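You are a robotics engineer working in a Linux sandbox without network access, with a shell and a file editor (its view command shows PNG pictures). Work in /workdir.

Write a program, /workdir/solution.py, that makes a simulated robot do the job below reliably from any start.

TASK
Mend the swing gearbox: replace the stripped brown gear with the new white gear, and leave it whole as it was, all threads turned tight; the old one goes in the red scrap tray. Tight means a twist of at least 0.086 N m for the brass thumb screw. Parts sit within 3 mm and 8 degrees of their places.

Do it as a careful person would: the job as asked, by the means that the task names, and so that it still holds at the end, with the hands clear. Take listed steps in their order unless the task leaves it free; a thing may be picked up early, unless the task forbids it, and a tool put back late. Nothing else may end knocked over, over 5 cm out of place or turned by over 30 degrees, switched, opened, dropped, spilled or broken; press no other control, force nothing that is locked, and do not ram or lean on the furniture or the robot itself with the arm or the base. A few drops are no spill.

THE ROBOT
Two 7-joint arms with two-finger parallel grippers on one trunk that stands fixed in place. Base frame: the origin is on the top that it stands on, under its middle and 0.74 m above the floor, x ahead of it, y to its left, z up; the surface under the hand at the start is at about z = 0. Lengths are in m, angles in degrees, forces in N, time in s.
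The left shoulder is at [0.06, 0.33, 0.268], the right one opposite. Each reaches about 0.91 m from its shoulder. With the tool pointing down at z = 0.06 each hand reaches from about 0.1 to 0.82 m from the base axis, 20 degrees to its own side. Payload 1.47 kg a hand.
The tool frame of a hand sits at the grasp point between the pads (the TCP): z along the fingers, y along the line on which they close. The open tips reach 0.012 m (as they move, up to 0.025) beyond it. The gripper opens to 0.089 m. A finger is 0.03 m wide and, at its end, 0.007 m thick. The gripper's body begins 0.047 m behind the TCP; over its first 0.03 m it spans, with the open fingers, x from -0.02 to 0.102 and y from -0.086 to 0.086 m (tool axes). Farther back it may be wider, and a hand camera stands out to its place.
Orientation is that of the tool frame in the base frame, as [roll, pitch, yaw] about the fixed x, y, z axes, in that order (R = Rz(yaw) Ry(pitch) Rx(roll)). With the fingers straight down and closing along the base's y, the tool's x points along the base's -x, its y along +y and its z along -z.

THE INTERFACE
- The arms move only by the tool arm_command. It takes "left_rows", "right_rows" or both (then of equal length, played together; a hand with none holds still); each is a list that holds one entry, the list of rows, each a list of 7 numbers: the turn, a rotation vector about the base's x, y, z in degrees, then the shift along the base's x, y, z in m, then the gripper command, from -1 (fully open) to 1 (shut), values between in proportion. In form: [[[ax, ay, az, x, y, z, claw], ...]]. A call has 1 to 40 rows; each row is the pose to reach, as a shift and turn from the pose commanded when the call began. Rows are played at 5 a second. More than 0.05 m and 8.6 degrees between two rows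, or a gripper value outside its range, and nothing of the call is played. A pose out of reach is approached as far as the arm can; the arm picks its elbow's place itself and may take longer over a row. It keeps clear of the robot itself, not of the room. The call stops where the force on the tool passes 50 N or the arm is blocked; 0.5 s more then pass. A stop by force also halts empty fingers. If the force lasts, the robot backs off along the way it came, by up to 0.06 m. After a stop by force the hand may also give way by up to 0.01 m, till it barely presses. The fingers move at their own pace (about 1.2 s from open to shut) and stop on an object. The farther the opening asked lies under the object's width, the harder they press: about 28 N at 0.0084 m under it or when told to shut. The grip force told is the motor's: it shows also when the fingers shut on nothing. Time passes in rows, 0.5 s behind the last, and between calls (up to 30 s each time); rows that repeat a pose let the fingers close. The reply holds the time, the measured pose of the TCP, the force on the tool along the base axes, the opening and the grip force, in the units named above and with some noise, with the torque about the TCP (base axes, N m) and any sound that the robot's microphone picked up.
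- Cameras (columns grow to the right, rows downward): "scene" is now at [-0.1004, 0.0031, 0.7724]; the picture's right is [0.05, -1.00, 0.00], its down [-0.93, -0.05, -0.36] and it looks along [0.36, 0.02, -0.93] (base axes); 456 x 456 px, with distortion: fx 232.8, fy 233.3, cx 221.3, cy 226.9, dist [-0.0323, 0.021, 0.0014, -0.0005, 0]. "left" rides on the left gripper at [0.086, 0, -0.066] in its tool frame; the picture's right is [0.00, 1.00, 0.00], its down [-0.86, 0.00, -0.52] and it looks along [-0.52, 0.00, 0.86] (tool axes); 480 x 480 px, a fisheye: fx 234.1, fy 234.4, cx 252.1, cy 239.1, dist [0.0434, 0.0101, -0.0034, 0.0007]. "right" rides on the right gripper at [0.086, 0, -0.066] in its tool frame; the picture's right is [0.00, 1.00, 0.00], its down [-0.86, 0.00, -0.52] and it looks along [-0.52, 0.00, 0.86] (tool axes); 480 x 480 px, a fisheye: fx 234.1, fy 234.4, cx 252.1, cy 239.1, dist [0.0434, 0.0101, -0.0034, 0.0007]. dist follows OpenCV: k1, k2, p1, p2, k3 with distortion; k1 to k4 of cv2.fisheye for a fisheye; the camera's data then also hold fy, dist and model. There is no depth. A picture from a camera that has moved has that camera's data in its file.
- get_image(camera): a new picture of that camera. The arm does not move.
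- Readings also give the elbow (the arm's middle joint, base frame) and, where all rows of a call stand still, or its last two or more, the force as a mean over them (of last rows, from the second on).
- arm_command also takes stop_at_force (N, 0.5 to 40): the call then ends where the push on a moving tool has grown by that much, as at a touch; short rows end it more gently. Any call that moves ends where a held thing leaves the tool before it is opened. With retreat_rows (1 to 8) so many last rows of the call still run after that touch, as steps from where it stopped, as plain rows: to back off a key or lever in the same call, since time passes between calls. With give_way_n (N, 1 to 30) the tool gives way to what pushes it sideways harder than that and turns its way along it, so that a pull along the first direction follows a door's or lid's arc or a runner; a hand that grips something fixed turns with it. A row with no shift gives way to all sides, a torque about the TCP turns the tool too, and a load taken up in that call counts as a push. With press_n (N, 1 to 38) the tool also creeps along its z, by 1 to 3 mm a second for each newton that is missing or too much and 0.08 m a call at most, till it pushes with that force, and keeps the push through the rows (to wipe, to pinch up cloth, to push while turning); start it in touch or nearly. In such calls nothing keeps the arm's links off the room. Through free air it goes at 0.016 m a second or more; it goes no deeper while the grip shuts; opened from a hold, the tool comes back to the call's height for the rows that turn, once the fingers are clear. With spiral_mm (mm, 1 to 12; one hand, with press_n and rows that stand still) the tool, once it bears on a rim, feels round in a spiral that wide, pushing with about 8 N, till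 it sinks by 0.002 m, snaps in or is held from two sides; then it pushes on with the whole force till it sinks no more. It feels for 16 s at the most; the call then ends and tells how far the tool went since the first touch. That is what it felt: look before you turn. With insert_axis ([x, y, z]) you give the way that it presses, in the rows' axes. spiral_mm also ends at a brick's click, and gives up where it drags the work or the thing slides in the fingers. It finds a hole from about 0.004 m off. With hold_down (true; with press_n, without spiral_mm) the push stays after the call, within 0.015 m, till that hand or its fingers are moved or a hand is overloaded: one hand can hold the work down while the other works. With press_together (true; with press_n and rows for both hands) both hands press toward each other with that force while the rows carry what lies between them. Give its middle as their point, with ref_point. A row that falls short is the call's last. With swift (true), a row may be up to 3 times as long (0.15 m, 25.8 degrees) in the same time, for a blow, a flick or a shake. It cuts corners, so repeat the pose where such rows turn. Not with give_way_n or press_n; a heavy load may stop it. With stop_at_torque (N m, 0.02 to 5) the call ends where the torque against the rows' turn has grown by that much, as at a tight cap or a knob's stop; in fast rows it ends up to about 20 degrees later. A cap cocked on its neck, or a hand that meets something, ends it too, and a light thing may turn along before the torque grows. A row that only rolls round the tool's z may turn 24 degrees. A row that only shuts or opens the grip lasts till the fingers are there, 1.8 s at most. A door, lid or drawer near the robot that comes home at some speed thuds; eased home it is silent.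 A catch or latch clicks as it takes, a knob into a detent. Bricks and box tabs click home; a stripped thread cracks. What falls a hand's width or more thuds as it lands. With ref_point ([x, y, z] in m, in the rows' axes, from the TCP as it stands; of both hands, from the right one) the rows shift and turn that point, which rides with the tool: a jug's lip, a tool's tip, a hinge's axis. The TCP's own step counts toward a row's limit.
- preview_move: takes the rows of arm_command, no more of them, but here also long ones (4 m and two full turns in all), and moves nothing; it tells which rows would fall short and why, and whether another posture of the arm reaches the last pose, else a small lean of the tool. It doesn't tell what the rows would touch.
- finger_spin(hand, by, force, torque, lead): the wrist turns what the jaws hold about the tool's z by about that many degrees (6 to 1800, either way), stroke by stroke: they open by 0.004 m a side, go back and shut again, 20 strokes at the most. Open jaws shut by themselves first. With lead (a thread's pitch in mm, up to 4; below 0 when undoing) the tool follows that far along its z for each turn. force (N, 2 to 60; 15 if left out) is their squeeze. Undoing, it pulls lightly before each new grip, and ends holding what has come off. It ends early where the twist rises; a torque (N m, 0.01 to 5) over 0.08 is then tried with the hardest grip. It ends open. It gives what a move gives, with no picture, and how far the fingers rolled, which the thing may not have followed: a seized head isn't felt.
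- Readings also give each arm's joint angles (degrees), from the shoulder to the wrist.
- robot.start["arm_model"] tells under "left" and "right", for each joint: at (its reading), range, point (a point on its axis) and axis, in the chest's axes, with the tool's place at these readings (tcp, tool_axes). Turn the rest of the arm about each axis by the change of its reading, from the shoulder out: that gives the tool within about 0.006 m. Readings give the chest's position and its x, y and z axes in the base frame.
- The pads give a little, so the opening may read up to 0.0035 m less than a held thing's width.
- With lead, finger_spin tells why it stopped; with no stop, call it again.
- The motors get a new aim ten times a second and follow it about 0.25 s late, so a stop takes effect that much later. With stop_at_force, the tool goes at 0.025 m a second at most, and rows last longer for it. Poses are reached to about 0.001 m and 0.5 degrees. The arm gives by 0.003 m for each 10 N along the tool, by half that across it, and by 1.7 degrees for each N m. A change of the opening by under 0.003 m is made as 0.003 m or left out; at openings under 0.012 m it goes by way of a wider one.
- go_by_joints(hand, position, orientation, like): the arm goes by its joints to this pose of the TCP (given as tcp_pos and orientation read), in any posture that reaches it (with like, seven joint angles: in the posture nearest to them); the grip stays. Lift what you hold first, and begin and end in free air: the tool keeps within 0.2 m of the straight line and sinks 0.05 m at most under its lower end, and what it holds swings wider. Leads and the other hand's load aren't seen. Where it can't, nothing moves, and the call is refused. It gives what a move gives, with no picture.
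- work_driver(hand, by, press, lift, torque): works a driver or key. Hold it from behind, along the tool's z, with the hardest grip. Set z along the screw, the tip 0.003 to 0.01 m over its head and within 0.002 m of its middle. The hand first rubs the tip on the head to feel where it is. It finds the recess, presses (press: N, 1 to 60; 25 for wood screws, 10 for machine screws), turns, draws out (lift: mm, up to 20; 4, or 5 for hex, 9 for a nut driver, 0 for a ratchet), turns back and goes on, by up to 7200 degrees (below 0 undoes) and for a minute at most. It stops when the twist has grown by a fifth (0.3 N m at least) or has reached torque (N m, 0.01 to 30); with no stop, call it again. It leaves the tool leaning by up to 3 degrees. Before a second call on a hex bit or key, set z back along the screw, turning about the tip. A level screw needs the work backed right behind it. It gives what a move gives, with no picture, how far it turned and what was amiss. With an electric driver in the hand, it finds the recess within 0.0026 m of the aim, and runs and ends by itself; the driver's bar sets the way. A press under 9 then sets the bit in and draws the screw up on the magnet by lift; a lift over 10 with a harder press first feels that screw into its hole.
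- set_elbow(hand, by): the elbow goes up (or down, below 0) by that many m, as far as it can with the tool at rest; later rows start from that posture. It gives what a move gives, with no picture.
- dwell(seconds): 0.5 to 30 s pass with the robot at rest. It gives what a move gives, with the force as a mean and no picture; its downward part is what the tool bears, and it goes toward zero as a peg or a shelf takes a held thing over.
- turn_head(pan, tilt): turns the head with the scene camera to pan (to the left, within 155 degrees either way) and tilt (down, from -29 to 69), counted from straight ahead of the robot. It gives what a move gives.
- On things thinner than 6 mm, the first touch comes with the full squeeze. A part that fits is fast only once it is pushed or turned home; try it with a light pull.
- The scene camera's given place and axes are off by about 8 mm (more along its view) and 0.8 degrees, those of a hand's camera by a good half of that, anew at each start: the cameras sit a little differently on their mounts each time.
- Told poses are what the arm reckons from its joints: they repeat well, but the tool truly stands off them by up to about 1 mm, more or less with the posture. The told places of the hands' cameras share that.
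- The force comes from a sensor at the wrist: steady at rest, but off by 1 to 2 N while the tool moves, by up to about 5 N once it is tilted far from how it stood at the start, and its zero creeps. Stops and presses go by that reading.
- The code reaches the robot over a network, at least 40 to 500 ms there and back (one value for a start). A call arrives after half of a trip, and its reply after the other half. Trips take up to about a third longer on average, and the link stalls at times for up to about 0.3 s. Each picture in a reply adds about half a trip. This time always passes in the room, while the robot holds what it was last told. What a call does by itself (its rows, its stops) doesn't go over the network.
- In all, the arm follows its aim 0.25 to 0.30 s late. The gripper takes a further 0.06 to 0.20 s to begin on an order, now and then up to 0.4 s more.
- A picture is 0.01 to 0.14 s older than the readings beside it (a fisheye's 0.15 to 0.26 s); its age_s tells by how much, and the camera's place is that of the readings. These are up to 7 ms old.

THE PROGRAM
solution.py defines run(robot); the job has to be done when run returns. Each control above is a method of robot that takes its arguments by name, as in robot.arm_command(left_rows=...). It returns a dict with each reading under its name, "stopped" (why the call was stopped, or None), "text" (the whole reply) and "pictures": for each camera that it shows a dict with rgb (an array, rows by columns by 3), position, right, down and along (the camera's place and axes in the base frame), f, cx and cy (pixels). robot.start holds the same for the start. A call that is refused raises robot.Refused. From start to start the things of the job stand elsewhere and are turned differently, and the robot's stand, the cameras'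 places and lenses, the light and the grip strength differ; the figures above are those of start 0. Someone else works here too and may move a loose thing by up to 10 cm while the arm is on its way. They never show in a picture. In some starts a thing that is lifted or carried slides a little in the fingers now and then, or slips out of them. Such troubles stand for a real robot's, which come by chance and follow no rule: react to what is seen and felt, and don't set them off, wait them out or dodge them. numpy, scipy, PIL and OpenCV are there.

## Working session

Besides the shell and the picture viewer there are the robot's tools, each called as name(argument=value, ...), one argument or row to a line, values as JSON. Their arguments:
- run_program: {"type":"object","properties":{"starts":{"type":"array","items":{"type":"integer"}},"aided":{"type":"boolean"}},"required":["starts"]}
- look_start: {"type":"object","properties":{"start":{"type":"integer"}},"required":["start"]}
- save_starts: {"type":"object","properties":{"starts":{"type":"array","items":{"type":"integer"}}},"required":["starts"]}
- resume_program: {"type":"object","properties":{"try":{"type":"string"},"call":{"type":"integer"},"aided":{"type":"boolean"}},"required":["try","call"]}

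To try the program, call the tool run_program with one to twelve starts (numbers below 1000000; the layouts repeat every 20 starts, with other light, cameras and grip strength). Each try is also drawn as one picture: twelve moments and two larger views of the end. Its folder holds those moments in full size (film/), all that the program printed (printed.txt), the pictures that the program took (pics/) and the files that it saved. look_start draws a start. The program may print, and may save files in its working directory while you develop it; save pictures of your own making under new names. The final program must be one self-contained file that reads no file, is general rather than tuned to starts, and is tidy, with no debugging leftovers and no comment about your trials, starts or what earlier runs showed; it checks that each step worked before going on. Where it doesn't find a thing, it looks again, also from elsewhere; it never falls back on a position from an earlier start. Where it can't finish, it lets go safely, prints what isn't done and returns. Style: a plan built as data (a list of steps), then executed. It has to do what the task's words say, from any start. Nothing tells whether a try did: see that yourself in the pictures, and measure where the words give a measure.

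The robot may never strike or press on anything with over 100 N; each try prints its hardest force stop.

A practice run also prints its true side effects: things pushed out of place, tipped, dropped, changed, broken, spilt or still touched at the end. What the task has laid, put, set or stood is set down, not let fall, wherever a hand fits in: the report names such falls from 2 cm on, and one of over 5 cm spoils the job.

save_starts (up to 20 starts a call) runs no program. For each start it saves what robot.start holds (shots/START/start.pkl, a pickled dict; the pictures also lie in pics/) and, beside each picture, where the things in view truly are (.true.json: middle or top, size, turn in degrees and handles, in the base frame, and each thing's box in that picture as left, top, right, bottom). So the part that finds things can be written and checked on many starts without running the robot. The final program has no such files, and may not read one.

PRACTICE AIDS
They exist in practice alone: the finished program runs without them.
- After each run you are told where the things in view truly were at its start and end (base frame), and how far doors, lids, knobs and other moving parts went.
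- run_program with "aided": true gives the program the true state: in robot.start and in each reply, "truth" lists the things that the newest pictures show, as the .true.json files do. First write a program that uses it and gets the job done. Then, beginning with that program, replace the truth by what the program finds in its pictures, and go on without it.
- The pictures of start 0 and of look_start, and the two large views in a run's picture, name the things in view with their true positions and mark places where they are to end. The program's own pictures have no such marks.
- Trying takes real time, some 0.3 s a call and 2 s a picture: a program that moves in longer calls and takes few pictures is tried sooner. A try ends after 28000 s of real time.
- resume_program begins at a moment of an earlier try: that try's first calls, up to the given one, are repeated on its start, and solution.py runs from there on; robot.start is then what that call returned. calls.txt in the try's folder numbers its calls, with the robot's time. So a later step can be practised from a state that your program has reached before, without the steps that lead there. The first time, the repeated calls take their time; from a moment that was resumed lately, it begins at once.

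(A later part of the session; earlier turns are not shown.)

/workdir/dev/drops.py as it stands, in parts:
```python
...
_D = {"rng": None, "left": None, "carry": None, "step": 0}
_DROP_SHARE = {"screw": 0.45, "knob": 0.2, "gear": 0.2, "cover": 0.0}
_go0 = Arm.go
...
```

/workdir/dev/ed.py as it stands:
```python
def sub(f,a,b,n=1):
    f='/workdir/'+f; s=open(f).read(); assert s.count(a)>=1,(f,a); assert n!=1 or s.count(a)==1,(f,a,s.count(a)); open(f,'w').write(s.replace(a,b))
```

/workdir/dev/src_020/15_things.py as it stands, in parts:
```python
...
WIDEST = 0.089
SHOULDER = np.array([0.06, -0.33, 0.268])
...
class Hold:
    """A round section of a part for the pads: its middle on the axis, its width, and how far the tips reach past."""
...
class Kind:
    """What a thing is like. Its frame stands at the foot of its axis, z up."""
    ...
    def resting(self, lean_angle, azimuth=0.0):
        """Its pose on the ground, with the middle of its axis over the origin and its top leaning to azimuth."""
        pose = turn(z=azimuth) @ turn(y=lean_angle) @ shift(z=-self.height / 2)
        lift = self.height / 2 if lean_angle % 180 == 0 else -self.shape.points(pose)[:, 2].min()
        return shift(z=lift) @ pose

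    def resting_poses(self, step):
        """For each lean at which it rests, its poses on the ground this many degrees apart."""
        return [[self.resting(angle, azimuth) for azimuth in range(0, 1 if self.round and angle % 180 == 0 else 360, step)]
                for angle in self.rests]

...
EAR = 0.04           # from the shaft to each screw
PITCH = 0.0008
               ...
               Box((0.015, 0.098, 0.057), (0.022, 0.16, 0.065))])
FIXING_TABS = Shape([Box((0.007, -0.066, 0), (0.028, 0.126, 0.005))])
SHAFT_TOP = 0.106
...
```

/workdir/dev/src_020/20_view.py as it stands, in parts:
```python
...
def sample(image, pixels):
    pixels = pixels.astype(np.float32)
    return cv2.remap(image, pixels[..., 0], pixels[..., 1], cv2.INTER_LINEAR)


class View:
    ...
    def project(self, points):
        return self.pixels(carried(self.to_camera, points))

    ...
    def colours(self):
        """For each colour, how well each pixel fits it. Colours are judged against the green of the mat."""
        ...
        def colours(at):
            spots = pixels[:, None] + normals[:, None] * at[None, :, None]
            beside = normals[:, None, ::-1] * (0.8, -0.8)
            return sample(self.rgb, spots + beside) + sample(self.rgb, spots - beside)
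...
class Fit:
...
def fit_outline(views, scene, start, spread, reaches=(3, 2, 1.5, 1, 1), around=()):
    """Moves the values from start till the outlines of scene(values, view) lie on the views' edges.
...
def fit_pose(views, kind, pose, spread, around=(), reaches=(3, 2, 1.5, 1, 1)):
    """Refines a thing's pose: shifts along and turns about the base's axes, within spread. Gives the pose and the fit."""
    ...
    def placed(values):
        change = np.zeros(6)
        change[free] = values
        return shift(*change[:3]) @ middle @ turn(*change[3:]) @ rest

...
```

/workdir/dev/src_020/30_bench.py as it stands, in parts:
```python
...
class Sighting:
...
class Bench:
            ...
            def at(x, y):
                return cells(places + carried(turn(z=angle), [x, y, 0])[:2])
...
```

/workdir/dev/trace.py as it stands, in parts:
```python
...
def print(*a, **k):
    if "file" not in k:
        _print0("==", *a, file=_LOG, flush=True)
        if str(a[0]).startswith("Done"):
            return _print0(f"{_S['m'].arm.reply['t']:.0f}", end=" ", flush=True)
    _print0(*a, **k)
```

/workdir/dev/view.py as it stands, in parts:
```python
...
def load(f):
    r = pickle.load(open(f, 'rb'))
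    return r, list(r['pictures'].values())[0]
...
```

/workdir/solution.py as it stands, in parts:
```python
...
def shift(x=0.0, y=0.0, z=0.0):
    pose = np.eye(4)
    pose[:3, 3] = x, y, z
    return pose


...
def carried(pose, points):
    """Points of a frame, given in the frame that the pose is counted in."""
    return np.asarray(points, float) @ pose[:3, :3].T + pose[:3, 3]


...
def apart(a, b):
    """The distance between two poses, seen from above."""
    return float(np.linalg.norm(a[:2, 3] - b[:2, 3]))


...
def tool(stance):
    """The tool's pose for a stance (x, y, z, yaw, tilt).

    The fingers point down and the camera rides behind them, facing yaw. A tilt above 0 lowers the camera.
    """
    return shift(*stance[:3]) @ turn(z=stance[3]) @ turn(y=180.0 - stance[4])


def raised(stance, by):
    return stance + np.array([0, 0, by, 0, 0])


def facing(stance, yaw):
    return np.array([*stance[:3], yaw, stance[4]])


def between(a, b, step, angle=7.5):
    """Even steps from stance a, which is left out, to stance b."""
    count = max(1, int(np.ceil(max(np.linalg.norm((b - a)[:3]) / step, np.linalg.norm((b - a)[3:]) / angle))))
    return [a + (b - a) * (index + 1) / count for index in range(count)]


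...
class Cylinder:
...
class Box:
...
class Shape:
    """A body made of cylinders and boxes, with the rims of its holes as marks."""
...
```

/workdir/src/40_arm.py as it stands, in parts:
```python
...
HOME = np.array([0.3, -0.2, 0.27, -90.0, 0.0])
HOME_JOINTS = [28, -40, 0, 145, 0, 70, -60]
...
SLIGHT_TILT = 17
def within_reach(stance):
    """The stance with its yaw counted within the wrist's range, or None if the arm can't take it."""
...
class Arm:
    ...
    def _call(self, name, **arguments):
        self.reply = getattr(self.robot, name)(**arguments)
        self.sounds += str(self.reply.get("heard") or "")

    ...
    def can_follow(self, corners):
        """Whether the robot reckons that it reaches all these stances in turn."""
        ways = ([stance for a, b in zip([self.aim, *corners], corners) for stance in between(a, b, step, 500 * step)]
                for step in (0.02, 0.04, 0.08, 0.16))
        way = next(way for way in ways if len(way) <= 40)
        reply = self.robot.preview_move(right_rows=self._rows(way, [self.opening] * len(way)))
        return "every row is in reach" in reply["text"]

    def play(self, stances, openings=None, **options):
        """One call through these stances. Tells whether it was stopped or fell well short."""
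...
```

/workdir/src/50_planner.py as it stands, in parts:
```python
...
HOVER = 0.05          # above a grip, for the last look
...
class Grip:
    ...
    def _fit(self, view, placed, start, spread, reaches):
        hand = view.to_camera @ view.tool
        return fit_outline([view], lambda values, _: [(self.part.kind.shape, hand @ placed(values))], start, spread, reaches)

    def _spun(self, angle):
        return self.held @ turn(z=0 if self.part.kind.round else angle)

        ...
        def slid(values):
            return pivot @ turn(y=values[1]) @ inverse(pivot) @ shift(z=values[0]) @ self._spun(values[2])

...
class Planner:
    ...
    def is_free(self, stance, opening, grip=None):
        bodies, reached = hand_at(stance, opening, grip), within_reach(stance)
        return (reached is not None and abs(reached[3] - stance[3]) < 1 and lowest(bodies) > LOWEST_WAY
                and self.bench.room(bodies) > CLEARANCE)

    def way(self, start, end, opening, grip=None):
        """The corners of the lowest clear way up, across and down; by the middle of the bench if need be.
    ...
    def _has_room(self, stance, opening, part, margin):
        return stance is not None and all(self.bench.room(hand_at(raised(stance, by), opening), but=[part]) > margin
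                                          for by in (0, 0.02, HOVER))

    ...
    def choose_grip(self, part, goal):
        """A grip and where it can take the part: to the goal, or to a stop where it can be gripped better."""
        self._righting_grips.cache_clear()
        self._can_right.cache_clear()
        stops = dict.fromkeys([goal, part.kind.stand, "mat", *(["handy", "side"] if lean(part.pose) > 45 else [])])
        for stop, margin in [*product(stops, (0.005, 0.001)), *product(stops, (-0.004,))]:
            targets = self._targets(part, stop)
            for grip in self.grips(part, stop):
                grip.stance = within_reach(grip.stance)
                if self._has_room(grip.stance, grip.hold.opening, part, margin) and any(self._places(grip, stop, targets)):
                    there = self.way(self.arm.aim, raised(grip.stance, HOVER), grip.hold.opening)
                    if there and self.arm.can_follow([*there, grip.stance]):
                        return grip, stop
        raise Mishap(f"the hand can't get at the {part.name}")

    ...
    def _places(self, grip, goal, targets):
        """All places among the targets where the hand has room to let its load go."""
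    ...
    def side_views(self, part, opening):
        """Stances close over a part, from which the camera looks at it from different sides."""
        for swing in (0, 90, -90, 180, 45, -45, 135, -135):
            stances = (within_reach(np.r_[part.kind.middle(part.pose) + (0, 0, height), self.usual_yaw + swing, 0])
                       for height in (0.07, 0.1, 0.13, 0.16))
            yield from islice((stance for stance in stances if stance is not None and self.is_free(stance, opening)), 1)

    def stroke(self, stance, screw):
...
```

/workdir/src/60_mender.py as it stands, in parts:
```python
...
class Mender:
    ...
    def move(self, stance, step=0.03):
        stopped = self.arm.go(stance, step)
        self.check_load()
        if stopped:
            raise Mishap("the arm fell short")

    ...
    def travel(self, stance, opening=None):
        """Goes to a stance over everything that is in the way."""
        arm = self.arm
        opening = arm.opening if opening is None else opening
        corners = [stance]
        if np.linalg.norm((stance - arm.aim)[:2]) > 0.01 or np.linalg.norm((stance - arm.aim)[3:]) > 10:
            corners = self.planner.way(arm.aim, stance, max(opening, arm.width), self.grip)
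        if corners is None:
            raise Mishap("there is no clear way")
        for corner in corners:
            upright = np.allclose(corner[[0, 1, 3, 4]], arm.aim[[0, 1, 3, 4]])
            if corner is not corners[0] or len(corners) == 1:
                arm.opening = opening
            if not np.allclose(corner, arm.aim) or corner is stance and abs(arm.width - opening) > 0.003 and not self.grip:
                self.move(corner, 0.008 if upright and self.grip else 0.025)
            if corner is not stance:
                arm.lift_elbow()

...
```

View /workdir/runs/025_start43/film.png

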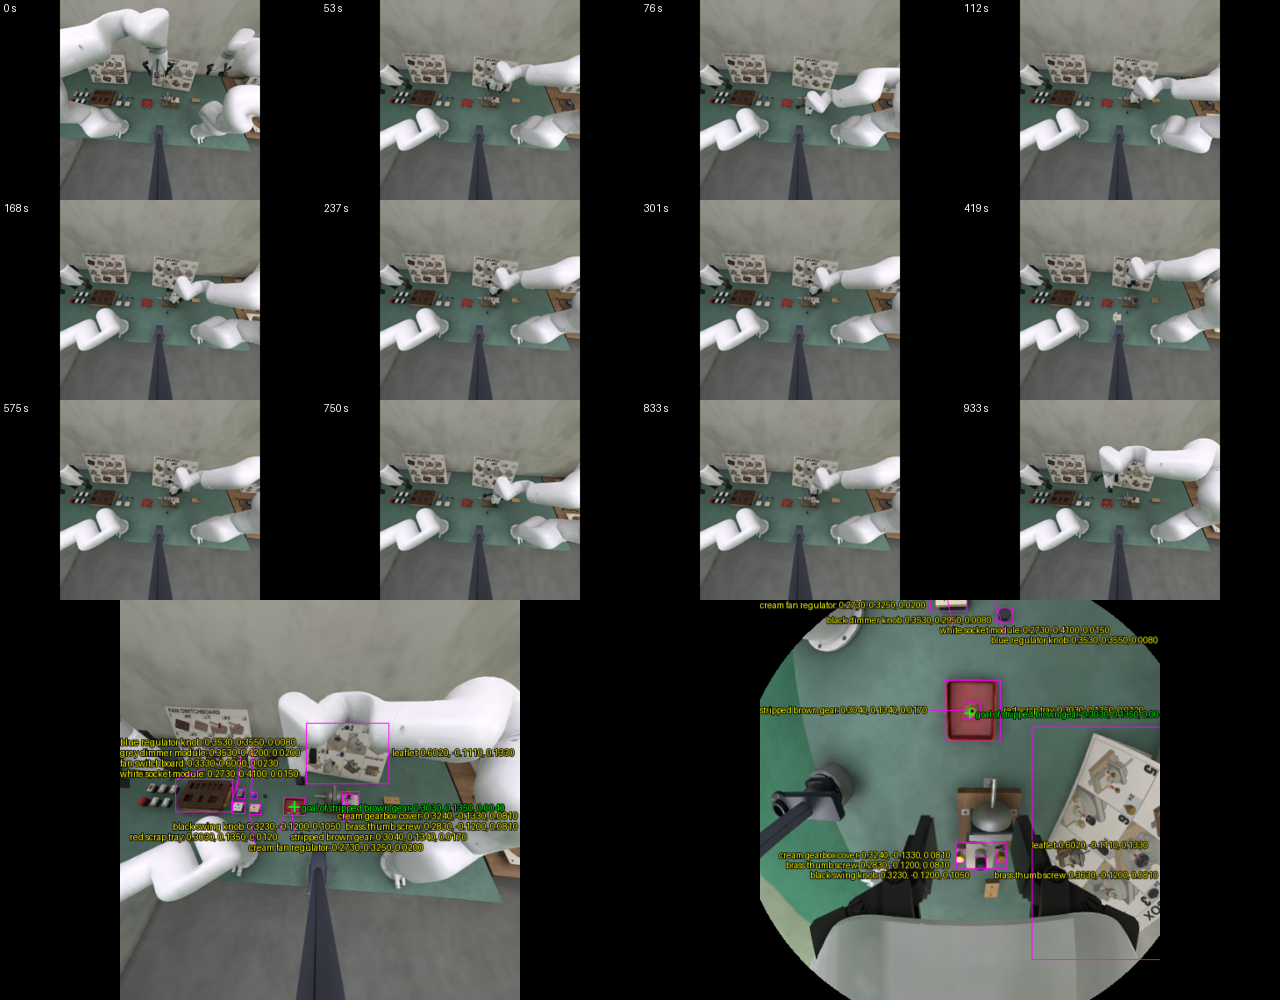

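```bash
cd /workdir; python3 - <<'E'
import json,glob,cv2,numpy as np
fs=sorted(glob.glob('runs/025_start43/pics/*_right.png'))
sel=[f for f in fs if 210<=int(f.split('/')[-1][:3])<=330]
ims=[]
for f in sel:
    j=json.load(open(f[:-3]+'json'))
    im=cv2.imread(f); im=cv2.resize(im,(320,320)); n=f.split('/')[-1][:3]
    cv2.putText(im,n+' '+str(np.round(np.array(j['position'])*1000).astype(int).tolist()),(3,14),0,0.45,(0,255,255),1)
    ims.append(im)
while len(ims)%5: ims.append(np.zeros_like(ims[0]))
cv2.imwrite('v/a43.png',np.vstack([np.hstack(ims[i:i+5]) for i in range(0,len(ims),5)]))
E
```

```text
(no output)
```

View /workdir/v/a43.png

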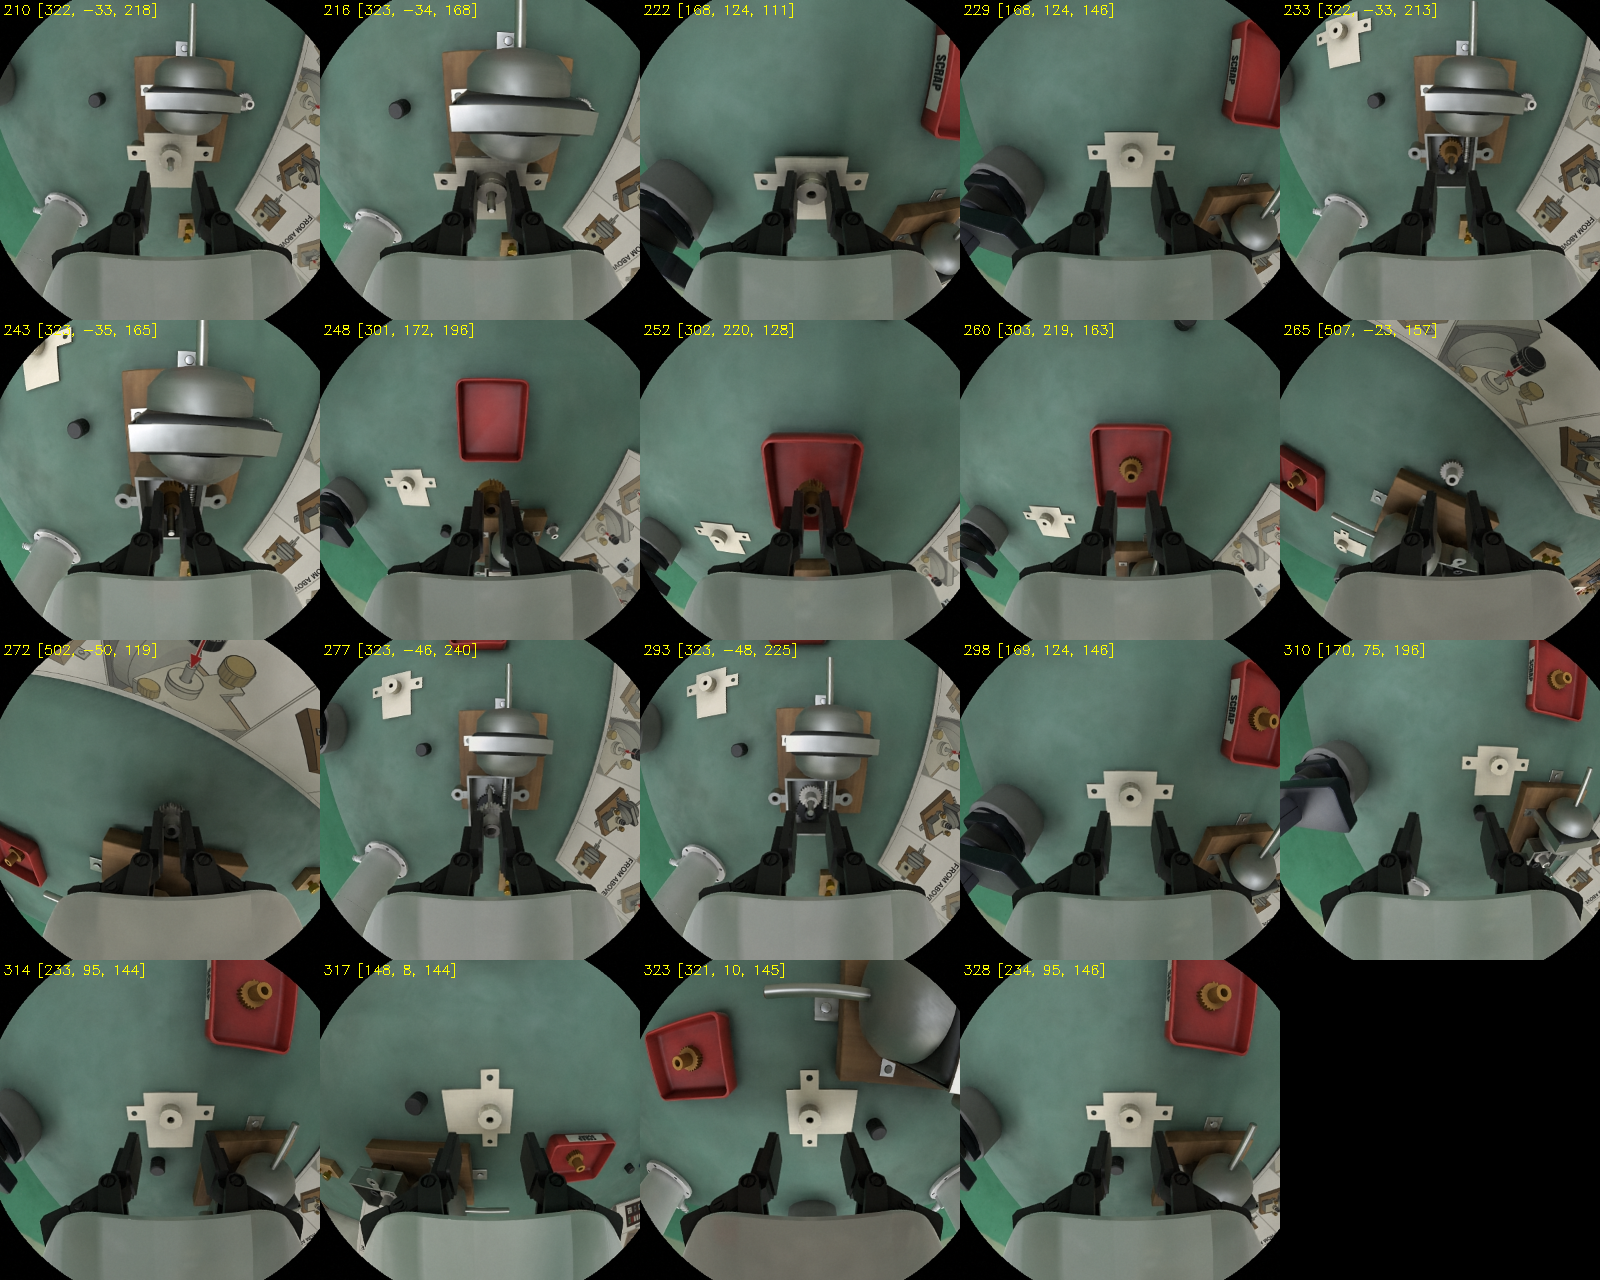

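```bash
cd /workdir; python3 - <<'E'
import ast,re,collections
s=open('solution.py').read(); t=ast.parse(s)
words=collections.Counter(re.findall(r'[A-Za-z_][A-Za-z_0-9]*',s))
names=set()
for n in ast.walk(t):
    if isinstance(n,(ast.FunctionDef,ast.ClassDef)): names.add(n.name)
    if isinstance(n,ast.Name) and isinstance(n.ctx,ast.Store): names.add(n.id)
    if isinstance(n,ast.Attribute) and isinstance(n.ctx,ast.Store): names.add(n.attr)
    if isinstance(n,ast.alias): names.add(n.asname or n.name)
print('once:',[n for n in names if words[n]<2])
# unused locals / args
for f in ast.walk(t):
    if isinstance(f,ast.FunctionDef):
        st={n.id for n in ast.walk(f) if isinstance(n,ast.Name) and isinstance(n.ctx,ast.Store)}|{a.arg for a in f.args.args}
        ld={n.id for n in ast.walk(f) if isinstance(n,ast.Name) and isinstance(n.ctx,ast.Load)}
        u=st-ld-{'_','self'}
        if u: print(f.name,u)
L=[(i+1,len(l)) for i,l in enumerate(s.split('\n')) if len(l)>120]
print(len(L), sorted(L,key=lambda x:-x[1])[:20])
print(re.findall(r'\n{4,}.*',s))
E
grep -n "" solution.py | awk 'length($0)>126' | cut -c1-170
```

```text
once: ['run']
flanks {'eye'}
30 [(1166, 131), (849, 130), (1076, 130), (241, 129), (1096, 128), (704, 126), (891, 126), (1290, 126), (1474, 126), (230, 125), (307, 125), (1062, 125), (778, 124), (834, 124), (1579, 124), (283, 123), (340, 123), (827, 123), (941, 123), (1206, 123)]
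[]
230:    return float(np.interp(opening, [0, 0.012, 0.026, 0.035, 0.05, WIDEST], [0.0245, 0.0253, 0.0253, 0.0246, 0.023, 0.0124]))
241:        solids += [Box((0, -0.028, -0.11), (0.102, 0.028, -0.047)), Cylinder(0.056, -0.17, -0.077), Cylinder(0.06, -0.26, -0.17)]
283:        return [[self.resting(angle, azimuth) for azimuth in range(0, 1 if self.round and angle % 180 == 0 else 360, step)]
307:             "brass", 0.028, 0.012, (0, 67, 90, 180), (Hold(0.022, 0.018, 0.0055), Hold(0.019, 0.018, 0.003)), stand="block")
340:    nest: str = "loose"        # "seat", "block", "hand", "loose", or "fallen": loose in a pose measured from several sides
704:            merit = dark[at(0, 0)] * brass[at(-EAR, 0)] * brass[at(EAR, 0)] * pale[at(-0.018, -0.04)] * pale[at(0.018, -0.04)]
778:        return Sighting(fit.support + share + 0.3, found, "loose" if thing.doubted and fit.support + share < 1.45 else nest)
827:        """The pose of a part that may lie any way round, from close views on several sides; None if they don't show it."""
834:            agreed *= 0.1 + sample(cv2.GaussianBlur(view.colours[kind.colour], (0, 0), blur), view.project(points)[None])[0]
849:        resting = [shift(*(patch - carried(rest, bulk))[:2], ground) @ rest for rests in kind.resting_poses(30) for rest in rests]
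891:    return min(stance[0], wrist[0]) > 0.15 and np.linalg.norm(wrist - SHOULDER * [[1, 1, 1], [1, -1, 1]], axis=1).min() > 0.26
941:        self._call("go_by_joints", hand="right", position=HOME[:3].tolist(), orientation=angles.tolist(), like=HOME_JOINTS)
1062:        return fit_outline([view], lambda values, _: [(self.part.kind.shape, hand @ placed(values))], start, spread, reaches)
1076:        fit = self._fit(view, lambda values: shift(*values[:2]) @ self._spun(values[2]), np.zeros(3), (0.001, 0.0005, 3), reaches)
1096:            fit = self._fit(view, lambda values: self.seems @ slid(values), start, (0.002, 2 if start[1] else 0.01, 3), reaches)
1166:        if max(abs(start[4]), abs(end[4])) > SLIGHT_TILT and (abs(end[3] - start[3]) > 20 or apart(tool(start), tool(end)) > 0.05):
1206:                if self._has_room(grip.stance, grip.hold.opening, part, margin) and any(self._places(grip, stop, targets)):
1290:            yield from islice((stance for stance in stances if stance is not None and self.is_free(stance, opening, grip)), 1)
1380:            if not np.allclose(corner, arm.aim) or corner is stance and abs(arm.width - opening) > 0.003 and not self.grip:
1474:        """Brings a part to its seat, the screw block, the scrap tray or a bare spot of the mat, by other stops if need be."""
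1579:        """Lowers the load till it bears, and feels for the shaft or hole if that is too early. Tells whether it is down."""
1632:        stopped = arm.play(between(first, raised(facing(first, yaw), PITCH * (yaw - start[3]) / 360), 1, pace), **options)
```

```bash
cd /workdir; awk 'length($0)>120 {print FILENAME":"FNR": "$0}' src/*.py
```

```text
src/15_things.py:11:     return float(np.interp(opening, [0, 0.012, 0.026, 0.035, 0.05, WIDEST], [0.0245, 0.0253, 0.0253, 0.0246, 0.023, 0.0124]))
src/15_things.py:22:         solids += [Box((0, -0.028, -0.11), (0.102, 0.028, -0.047)), Cylinder(0.056, -0.17, -0.077), Cylinder(0.06, -0.26, -0.17)]
src/15_things.py:64:         return [[self.resting(angle, azimuth) for azimuth in range(0, 1 if self.round and angle % 180 == 0 else 360, step)]
src/15_things.py:87: SCREW = Kind(Shape([Cylinder(0.002, 0.001, 0.0082), Cylinder(0.0049, 0.0082, 0.0164), Cylinder(0.0087, 0.0164, 0.0278)]),
src/15_things.py:88:              "brass", 0.028, 0.012, (0, 67, 90, 180), (Hold(0.022, 0.018, 0.0055), Hold(0.019, 0.018, 0.003)), stand="block")
src/15_things.py:89: COVER = Kind(Shape([Box((-0.028, -0.0503, 0), (0.028, 0.0237, 0.003)), Box((-0.0482, -0.009, 0), (0.0482, 0.009, 0.003)),
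src/15_things.py:102: STAND = Shape([Box((-0.045, -0.0448, 0), (0.0797, 0.1053, 0.022)), Box((-0.0216, 0.055, 0.022), (0.0586, 0.069, 0.1006))])
src/15_things.py:104:                Box((-0.028, -0.05, 0.055), (0.028, -0.047, 0.0715)), Box((-0.028, 0.021, 0.055), (0.028, 0.024, 0.0715)),
src/15_things.py:105:                Box((-0.048, -0.008, 0.055), (-0.025, 0.008, 0.0715)), Box((0.025, -0.008, 0.055), (0.048, 0.008, 0.0715)),
src/15_things.py:121:     nest: str = "loose"        # "seat", "block", "hand", "loose", or "fallen": loose in a pose measured from several sides
src/20_view.py:184:     """Refines a thing's pose: shifts along and turns about the base's axes, within spread. Gives the pose and the fit."""
src/30_bench.py:140:             merit = dark[at(0, 0)] * brass[at(-EAR, 0)] * brass[at(EAR, 0)] * pale[at(-0.018, -0.04)] * pale[at(0.018, -0.04)]
src/30_bench.py:214:         return Sighting(fit.support + share + 0.3, found, "loose" if thing.doubted and fit.support + share < 1.45 else nest)
src/30_bench.py:263:         """The pose of a part that may lie any way round, from close views on several sides; None if they don't show it."""
src/30_bench.py:270:             agreed *= 0.1 + sample(cv2.GaussianBlur(view.colours[kind.colour], (0, 0), blur), view.project(points)[None])[0]
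src/30_bench.py:285:         resting = [shift(*(patch - carried(rest, bulk))[:2], ground) @ rest for rests in kind.resting_poses(30) for rest in rests]
src/30_bench.py:298:         pose, fit = fit_pose([view], thing.kind, thing.pose, (0.002, 0.002, 0, 0, 0, 2), around, (5, 4, 3, 2, 1.5, 1, 1))
src/40_arm.py:25:     return min(stance[0], wrist[0]) > 0.15 and np.linalg.norm(wrist - SHOULDER * [[1, 1, 1], [1, -1, 1]], axis=1).min() > 0.26
src/40_arm.py:75:         self._call("go_by_joints", hand="right", position=HOME[:3].tolist(), orientation=angles.tolist(), like=HOME_JOINTS)
src/50_planner.py:28:         return fit_outline([view], lambda values, _: [(self.part.kind.shape, hand @ placed(values))], start, spread, reaches)
src/50_planner.py:42:         fit = self._fit(view, lambda values: shift(*values[:2]) @ self._spun(values[2]), np.zeros(3), (0.001, 0.0005, 3), reaches)
src/50_planner.py:62:             fit = self._fit(view, lambda values: self.seems @ slid(values), start, (0.002, 2 if start[1] else 0.01, 3), reaches)
src/50_planner.py:132:         if max(abs(start[4]), abs(end[4])) > SLIGHT_TILT and (abs(end[3] - start[3]) > 20 or apart(tool(start), tool(end)) > 0.05):
src/50_planner.py:172:                 if self._has_room(grip.stance, grip.hold.opening, part, margin) and any(self._places(grip, stop, targets)):
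src/50_planner.py:229:         """Whether a part laid down here, turned like this pose, can be stood up with the next grip, even if it rolls."""
src/50_planner.py:256:             yield from islice((stance for stance in stances if stance is not None and self.is_free(stance, opening, grip)), 1)
src/60_mender.py:71:             if not np.allclose(corner, arm.aim) or corner is stance and abs(arm.width - opening) > 0.003 and not self.grip:
src/60_mender.py:165:         """Brings a part to its seat, the screw block, the scrap tray or a bare spot of the mat, by other stops if need be."""
src/60_mender.py:270:         """Lowers the load till it bears, and feels for the shaft or hole if that is too early. Tells whether it is down."""
src/60_mender.py:323:         stopped = arm.play(between(first, raised(facing(first, yaw), PITCH * (yaw - start[3]) / 360), 1, pace), **options)
```

```bash
cd /workdir/dev; python3 - <<'E'
from ed import sub
T='src/15_things.py'
sub(T,'''    return float(np.interp(opening, [0, 0.012, 0.026, 0.035, 0.05, WIDEST], [0.0245, 0.0253, 0.0253, 0.0246, 0.023, 0.0124]))
''','''    return float(np.interp(opening, [0, 0.012, 0.026, 0.035, 0.05, WIDEST],
                           [0.0245, 0.0253, 0.0253, 0.0246, 0.023, 0.0124]))
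''')
sub(T,'''        solids += [Box((0, -0.028, -0.11), (0.102, 0.028, -0.047)), Cylinder(0.056, -0.17, -0.077), Cylinder(0.06, -0.26, -0.17)]
''','''        solids += [Box((0, -0.028, -0.11), (0.102, 0.028, -0.047)),
                   Cylinder(0.056, -0.17, -0.077), Cylinder(0.06, -0.26, -0.17)]
''')
sub(T,'''        return [[self.resting(angle, azimuth) for azimuth in range(0, 1 if self.round and angle % 180 == 0 else 360, step)]
                for angle in self.rests]
''','''        def azimuths(angle):
            return [0] if self.round and angle % 180 == 0 else range(0, 360, step)
        return [[self.resting(angle, azimuth) for azimuth in azimuths(angle)] for angle in self.rests]
''')
sub(T,'''SCREW = Kind(Shape([Cylinder(0.002, 0.001, 0.0082), Cylinder(0.0049, 0.0082, 0.0164), Cylinder(0.0087, 0.0164, 0.0278)]),
             "brass", 0.028, 0.012, (0, 67, 90, 180), (Hold(0.022, 0.018, 0.0055), Hold(0.019, 0.018, 0.003)), stand="block")
COVER = Kind(Shape([Box((-0.028, -0.0503, 0), (0.028, 0.0237, 0.003)), Box((-0.0482, -0.009, 0), (0.0482, 0.009, 0.003)),
                    Cylinder(0.012, 0.003, 0.017)],
''','''SCREW = Kind(Shape([Cylinder(0.002, 0.001, 0.0082), Cylinder(0.0049, 0.0082, 0.0164),
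                    Cylinder(0.0087, 0.0164, 0.0278)]),
             "brass", 0.028, 0.012, (0, 67, 90, 180), (Hold(0.022, 0.018, 0.0055), Hold(0.019, 0.018, 0.003)),
             stand="block")
COVER = Kind(Shape([Box((-0.028, -0.0503, 0), (0.028, 0.0237, 0.003)),
                    Box((-0.0482, -0.009, 0), (0.0482, 0.009, 0.003)), Cylinder(0.012, 0.003, 0.017)],
''')
s=open('/workdir/'+T).read()
a=s.index('STAND = Shape'); b=s.index('FIXING_TABS =')
sub(T,s[a:b],'''STAND = Shape([Box((-0.045, -0.0448, 0), (0.0797, 0.1053, 0.022)),       # board
               Box((-0.0216, 0.055, 0.022), (0.0586, 0.069, 0.1006))])   # the motor's band
WORKS = Shape([Box((-0.028, -0.05, 0.022), (0.028, 0.024, 0.055)),       # case
               Cylinder(0.003, 0.055, 0.106),                            # long shaft
               Box((-0.028, -0.05, 0.055), (0.028, -0.047, 0.0715)),     # walls
               Box((-0.028, 0.021, 0.055), (0.028, 0.024, 0.0715)),
               Box((-0.028, -0.05, 0.055), (-0.025, 0.024, 0.0715)),
               Box((0.025, -0.05, 0.055), (0.028, 0.024, 0.0715)),
               Box((-0.048, -0.008, 0.055), (-0.025, 0.008, 0.0715)),    # threaded ears
               Box((0.025, -0.008, 0.055), (0.048, 0.008, 0.0715)),
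               Box((-0.004, 0.025, 0.022), (0.041, 0.036, 0.082)),       # motor
               Box((-0.014, 0.036, 0.022), (0.051, 0.098, 0.094)),
               Box((0.015, 0.098, 0.057), (0.022, 0.16, 0.065))])
''')
sub(T,'''# "seat", "block", "hand", "loose", or "fallen": loose in a pose measured from several sides''','''# "seat", "block", "hand", "loose", or "fallen": loose and measured from all sides''')
sub('src/20_view.py','''    """Refines a thing's pose: shifts along and turns about the base's axes, within spread. Gives the pose and the fit."""''','''    """Refines a pose by shifts along and turns about the base's axes, within spread. Gives the pose and the fit."""''')
B='src/30_bench.py'
sub(B,'''            merit = dark[at(0, 0)] * brass[at(-EAR, 0)] * brass[at(EAR, 0)] * pale[at(-0.018, -0.04)] * pale[at(0.018, -0.04)]
''','''            merit = (dark[at(0, 0)] * brass[at(-EAR, 0)] * brass[at(EAR, 0)]
                     * pale[at(-0.018, -0.04)] * pale[at(0.018, -0.04)])
''')
sub(B,'''        return Sighting(fit.support + share + 0.3, found, "loose" if thing.doubted and fit.support + share < 1.45 else nest)
''','''        merit = fit.support + share + 0.3
        return Sighting(merit, found, "loose" if thing.doubted and merit < 1.75 else nest)
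''')
sub(B,'''        """The pose of a part that may lie any way round, from close views on several sides; None if they don't show it."""''','''        """The sighting of a part that may lie any way round, from close views on several sides, or None."""''')
sub(B,'''            agreed *= 0.1 + sample(cv2.GaussianBlur(view.colours[kind.colour], (0, 0), blur), view.project(points)[None])[0]
''','''            colour = cv2.GaussianBlur(view.colours[kind.colour], (0, 0), blur)
            agreed *= 0.1 + sample(colour, view.project(points)[None])[0]
''')
sub(B,'''        resting = [shift(*(patch - carried(rest, bulk))[:2], ground) @ rest for rests in kind.resting_poses(30) for rest in rests]
''','''        resting = [shift(*(patch - carried(rest, bulk))[:2], ground) @ rest
                   for rests in kind.resting_poses(30) for rest in rests]
''')
sub(B,'''        pose, fit = fit_pose([view], thing.kind, thing.pose, (0.002, 0.002, 0, 0, 0, 2), around, (5, 4, 3, 2, 1.5, 1, 1))
''','''        spread = (0.002, 0.002, 0, 0, 0, 2)
        pose, fit = fit_pose([view], thing.kind, thing.pose, spread, around, (5, 4, 3, 2, 1.5, 1, 1))
''')
A='src/40_arm.py'
sub(A,'''    return min(stance[0], wrist[0]) > 0.15 and np.linalg.norm(wrist - SHOULDER * [[1, 1, 1], [1, -1, 1]], axis=1).min() > 0.26
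''','''    shoulders = np.array([SHOULDER, SHOULDER * (1, -1, 1)])
    return min(stance[0], wrist[0]) > 0.15 and np.linalg.norm(wrist - shoulders, axis=1).min() > 0.26
''')
sub(A,'''        self._call("go_by_joints", hand="right", position=HOME[:3].tolist(), orientation=angles.tolist(), like=HOME_JOINTS)
''','''        self._call("go_by_joints", hand="right", position=HOME[:3].tolist(), orientation=angles.tolist(),
                   like=HOME_JOINTS)
''')
sub(A,'''for step in (0.02, 0.04, 0.08, 0.16))''','''for step in (0.02, 0.04, 0.08, 0.16, 0.3))''')
P='src/50_planner.py'
sub(P,'''        hand = view.to_camera @ view.tool
        return fit_outline([view], lambda values, _: [(self.part.kind.shape, hand @ placed(values))], start, spread, reaches)
''','''        hand, shape = view.to_camera @ view.tool, self.part.kind.shape
        return fit_outline([view], lambda values, _: [(shape, hand @ placed(values))], start, spread, reaches)
''')
sub(P,'''        fit = self._fit(view, lambda values: shift(*values[:2]) @ self._spun(values[2]), np.zeros(3), (0.001, 0.0005, 3), reaches)
''','''        spread = (0.001, 0.0005, 3)
        fit = self._fit(view, lambda values: shift(*values[:2]) @ self._spun(values[2]), np.zeros(3), spread, reaches)
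''')
sub(P,'''            fit = self._fit(view, lambda values: self.seems @ slid(values), start, (0.002, 2 if start[1] else 0.01, 3), reaches)
''','''            spread = (0.002, 2 if start[1] else 0.01, 3)
            fit = self._fit(view, lambda values: self.seems @ slid(values), start, spread, reaches)
''')
sub(P,'''        if max(abs(start[4]), abs(end[4])) > SLIGHT_TILT and (abs(end[3] - start[3]) > 20 or apart(tool(start), tool(end)) > 0.05):
''','''        wide = abs(end[3] - start[3]) > 20 or np.linalg.norm((end - start)[:2]) > 0.05
        if wide and max(abs(start[4]), abs(end[4])) > SLIGHT_TILT:
''')
sub(P,'''                grip.stance = within_reach(grip.stance)
                if self._has_room(grip.stance, grip.hold.opening, part, margin) and any(self._places(grip, stop, targets)):
                    there = self.way(self.arm.aim, raised(grip.stance, HOVER), grip.hold.opening)
''','''                grip.stance, opening = within_reach(grip.stance), grip.hold.opening
                if self._has_room(grip.stance, opening, part, margin) and any(self._places(grip, stop, targets)):
                    there = self.way(self.arm.aim, raised(grip.stance, HOVER), opening)
''')
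sub(P,'''        """Whether a part laid down here, turned like this pose, can be stood up with the next grip, even if it rolls."""''','''        """Whether the next grip can stand up a part that is laid here, turned like this pose, even if it rolls."""''')
sub(P,'''            yield from islice((stance for stance in stances if stance is not None and self.is_free(stance, opening, grip)), 1)
''','''            yield from self._first_free(stances, opening, grip)
''')
sub(P,'''            yield from islice((stance for stance in stances if stance is not None and self.is_free(stance, opening)), 1)
''','''            yield from self._first_free(stances, opening)

    def _first_free(self, stances, opening, grip=None):
        return islice((stance for stance in stances if stance is not None and self.is_free(stance, opening, grip)), 1)
''')
M='src/60_mender.py'
sub(M,'''            upright = np.allclose(corner[[0, 1, 3, 4]], arm.aim[[0, 1, 3, 4]])
            if corner is not corners[0] or len(corners) == 1:
                arm.opening = opening
            if not np.allclose(corner, arm.aim) or corner is stance and abs(arm.width - opening) > 0.003 and not self.grip:
                self.move(corner, 0.008 if upright and self.grip else 0.025)
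''','''            if corner is not corners[0] or corner is stance:
                arm.opening = opening
            fingers_to_move = corner is stance and not self.grip and abs(arm.width - opening) > 0.003
            plumb = np.all(np.abs(corner - arm.aim) < (0.001, 0.001, np.inf, 1, 1))
            if fingers_to_move or not np.allclose(corner, arm.aim):
                self.move(corner, 0.008 if plumb and self.grip else 0.025)
''')
sub(M,'''        """Brings a part to its seat, the screw block, the scrap tray or a bare spot of the mat, by other stops if need be."""''','''        """Brings a part to its seat, the block, the tray or a bare spot of the mat, by other stops if need be."""''')
sub(M,'''        """Lowers the load till it bears, and feels for the shaft or hole if that is too early. Tells whether it is down."""''','''        """Lowers the load till it bears; if that is too early, feels for the way in. Tells whether it is down."""''')
sub(M,'''        stopped = arm.play(between(first, raised(facing(first, yaw), PITCH * (yaw - start[3]) / 360), 1, pace), **options)
''','''        last = raised(facing(first, yaw), PITCH * (yaw - start[3]) / 360)
        stopped = arm.play(between(first, last, 1, pace), **options)
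''')
E
cd ..; awk 'length($0)>120 {print FILENAME":"FNR": "$0}' src/*.py; dev/build.sh; cp solution.py dev/clean_026.py; grep -c "" solution.py; python3 - <<'E'
import re
s=open('/workdir/solution.py').read()
print([m.group(0)[:60] for m in re.finditer(r'\n{4,}.*',s)], [m.group(0)[:80] for m in re.finditer(r'[^\n]\n{1,2}# -----.*',s)])
E
sed -i 's/"screw": 0.45, "knob": 0.2, "gear": 0.2, "cover": 0.0/"screw": 0.4, "knob": 0.25, "gear": 0.3, "cover": 0.1/' dev/drops.py; dev/build.sh dev/trace.py dev/drops.py
```

```text
1811 solution.py
1811
[] [')\n\n# ---------------------------------------------------------------------------']
1920 solution.py
```

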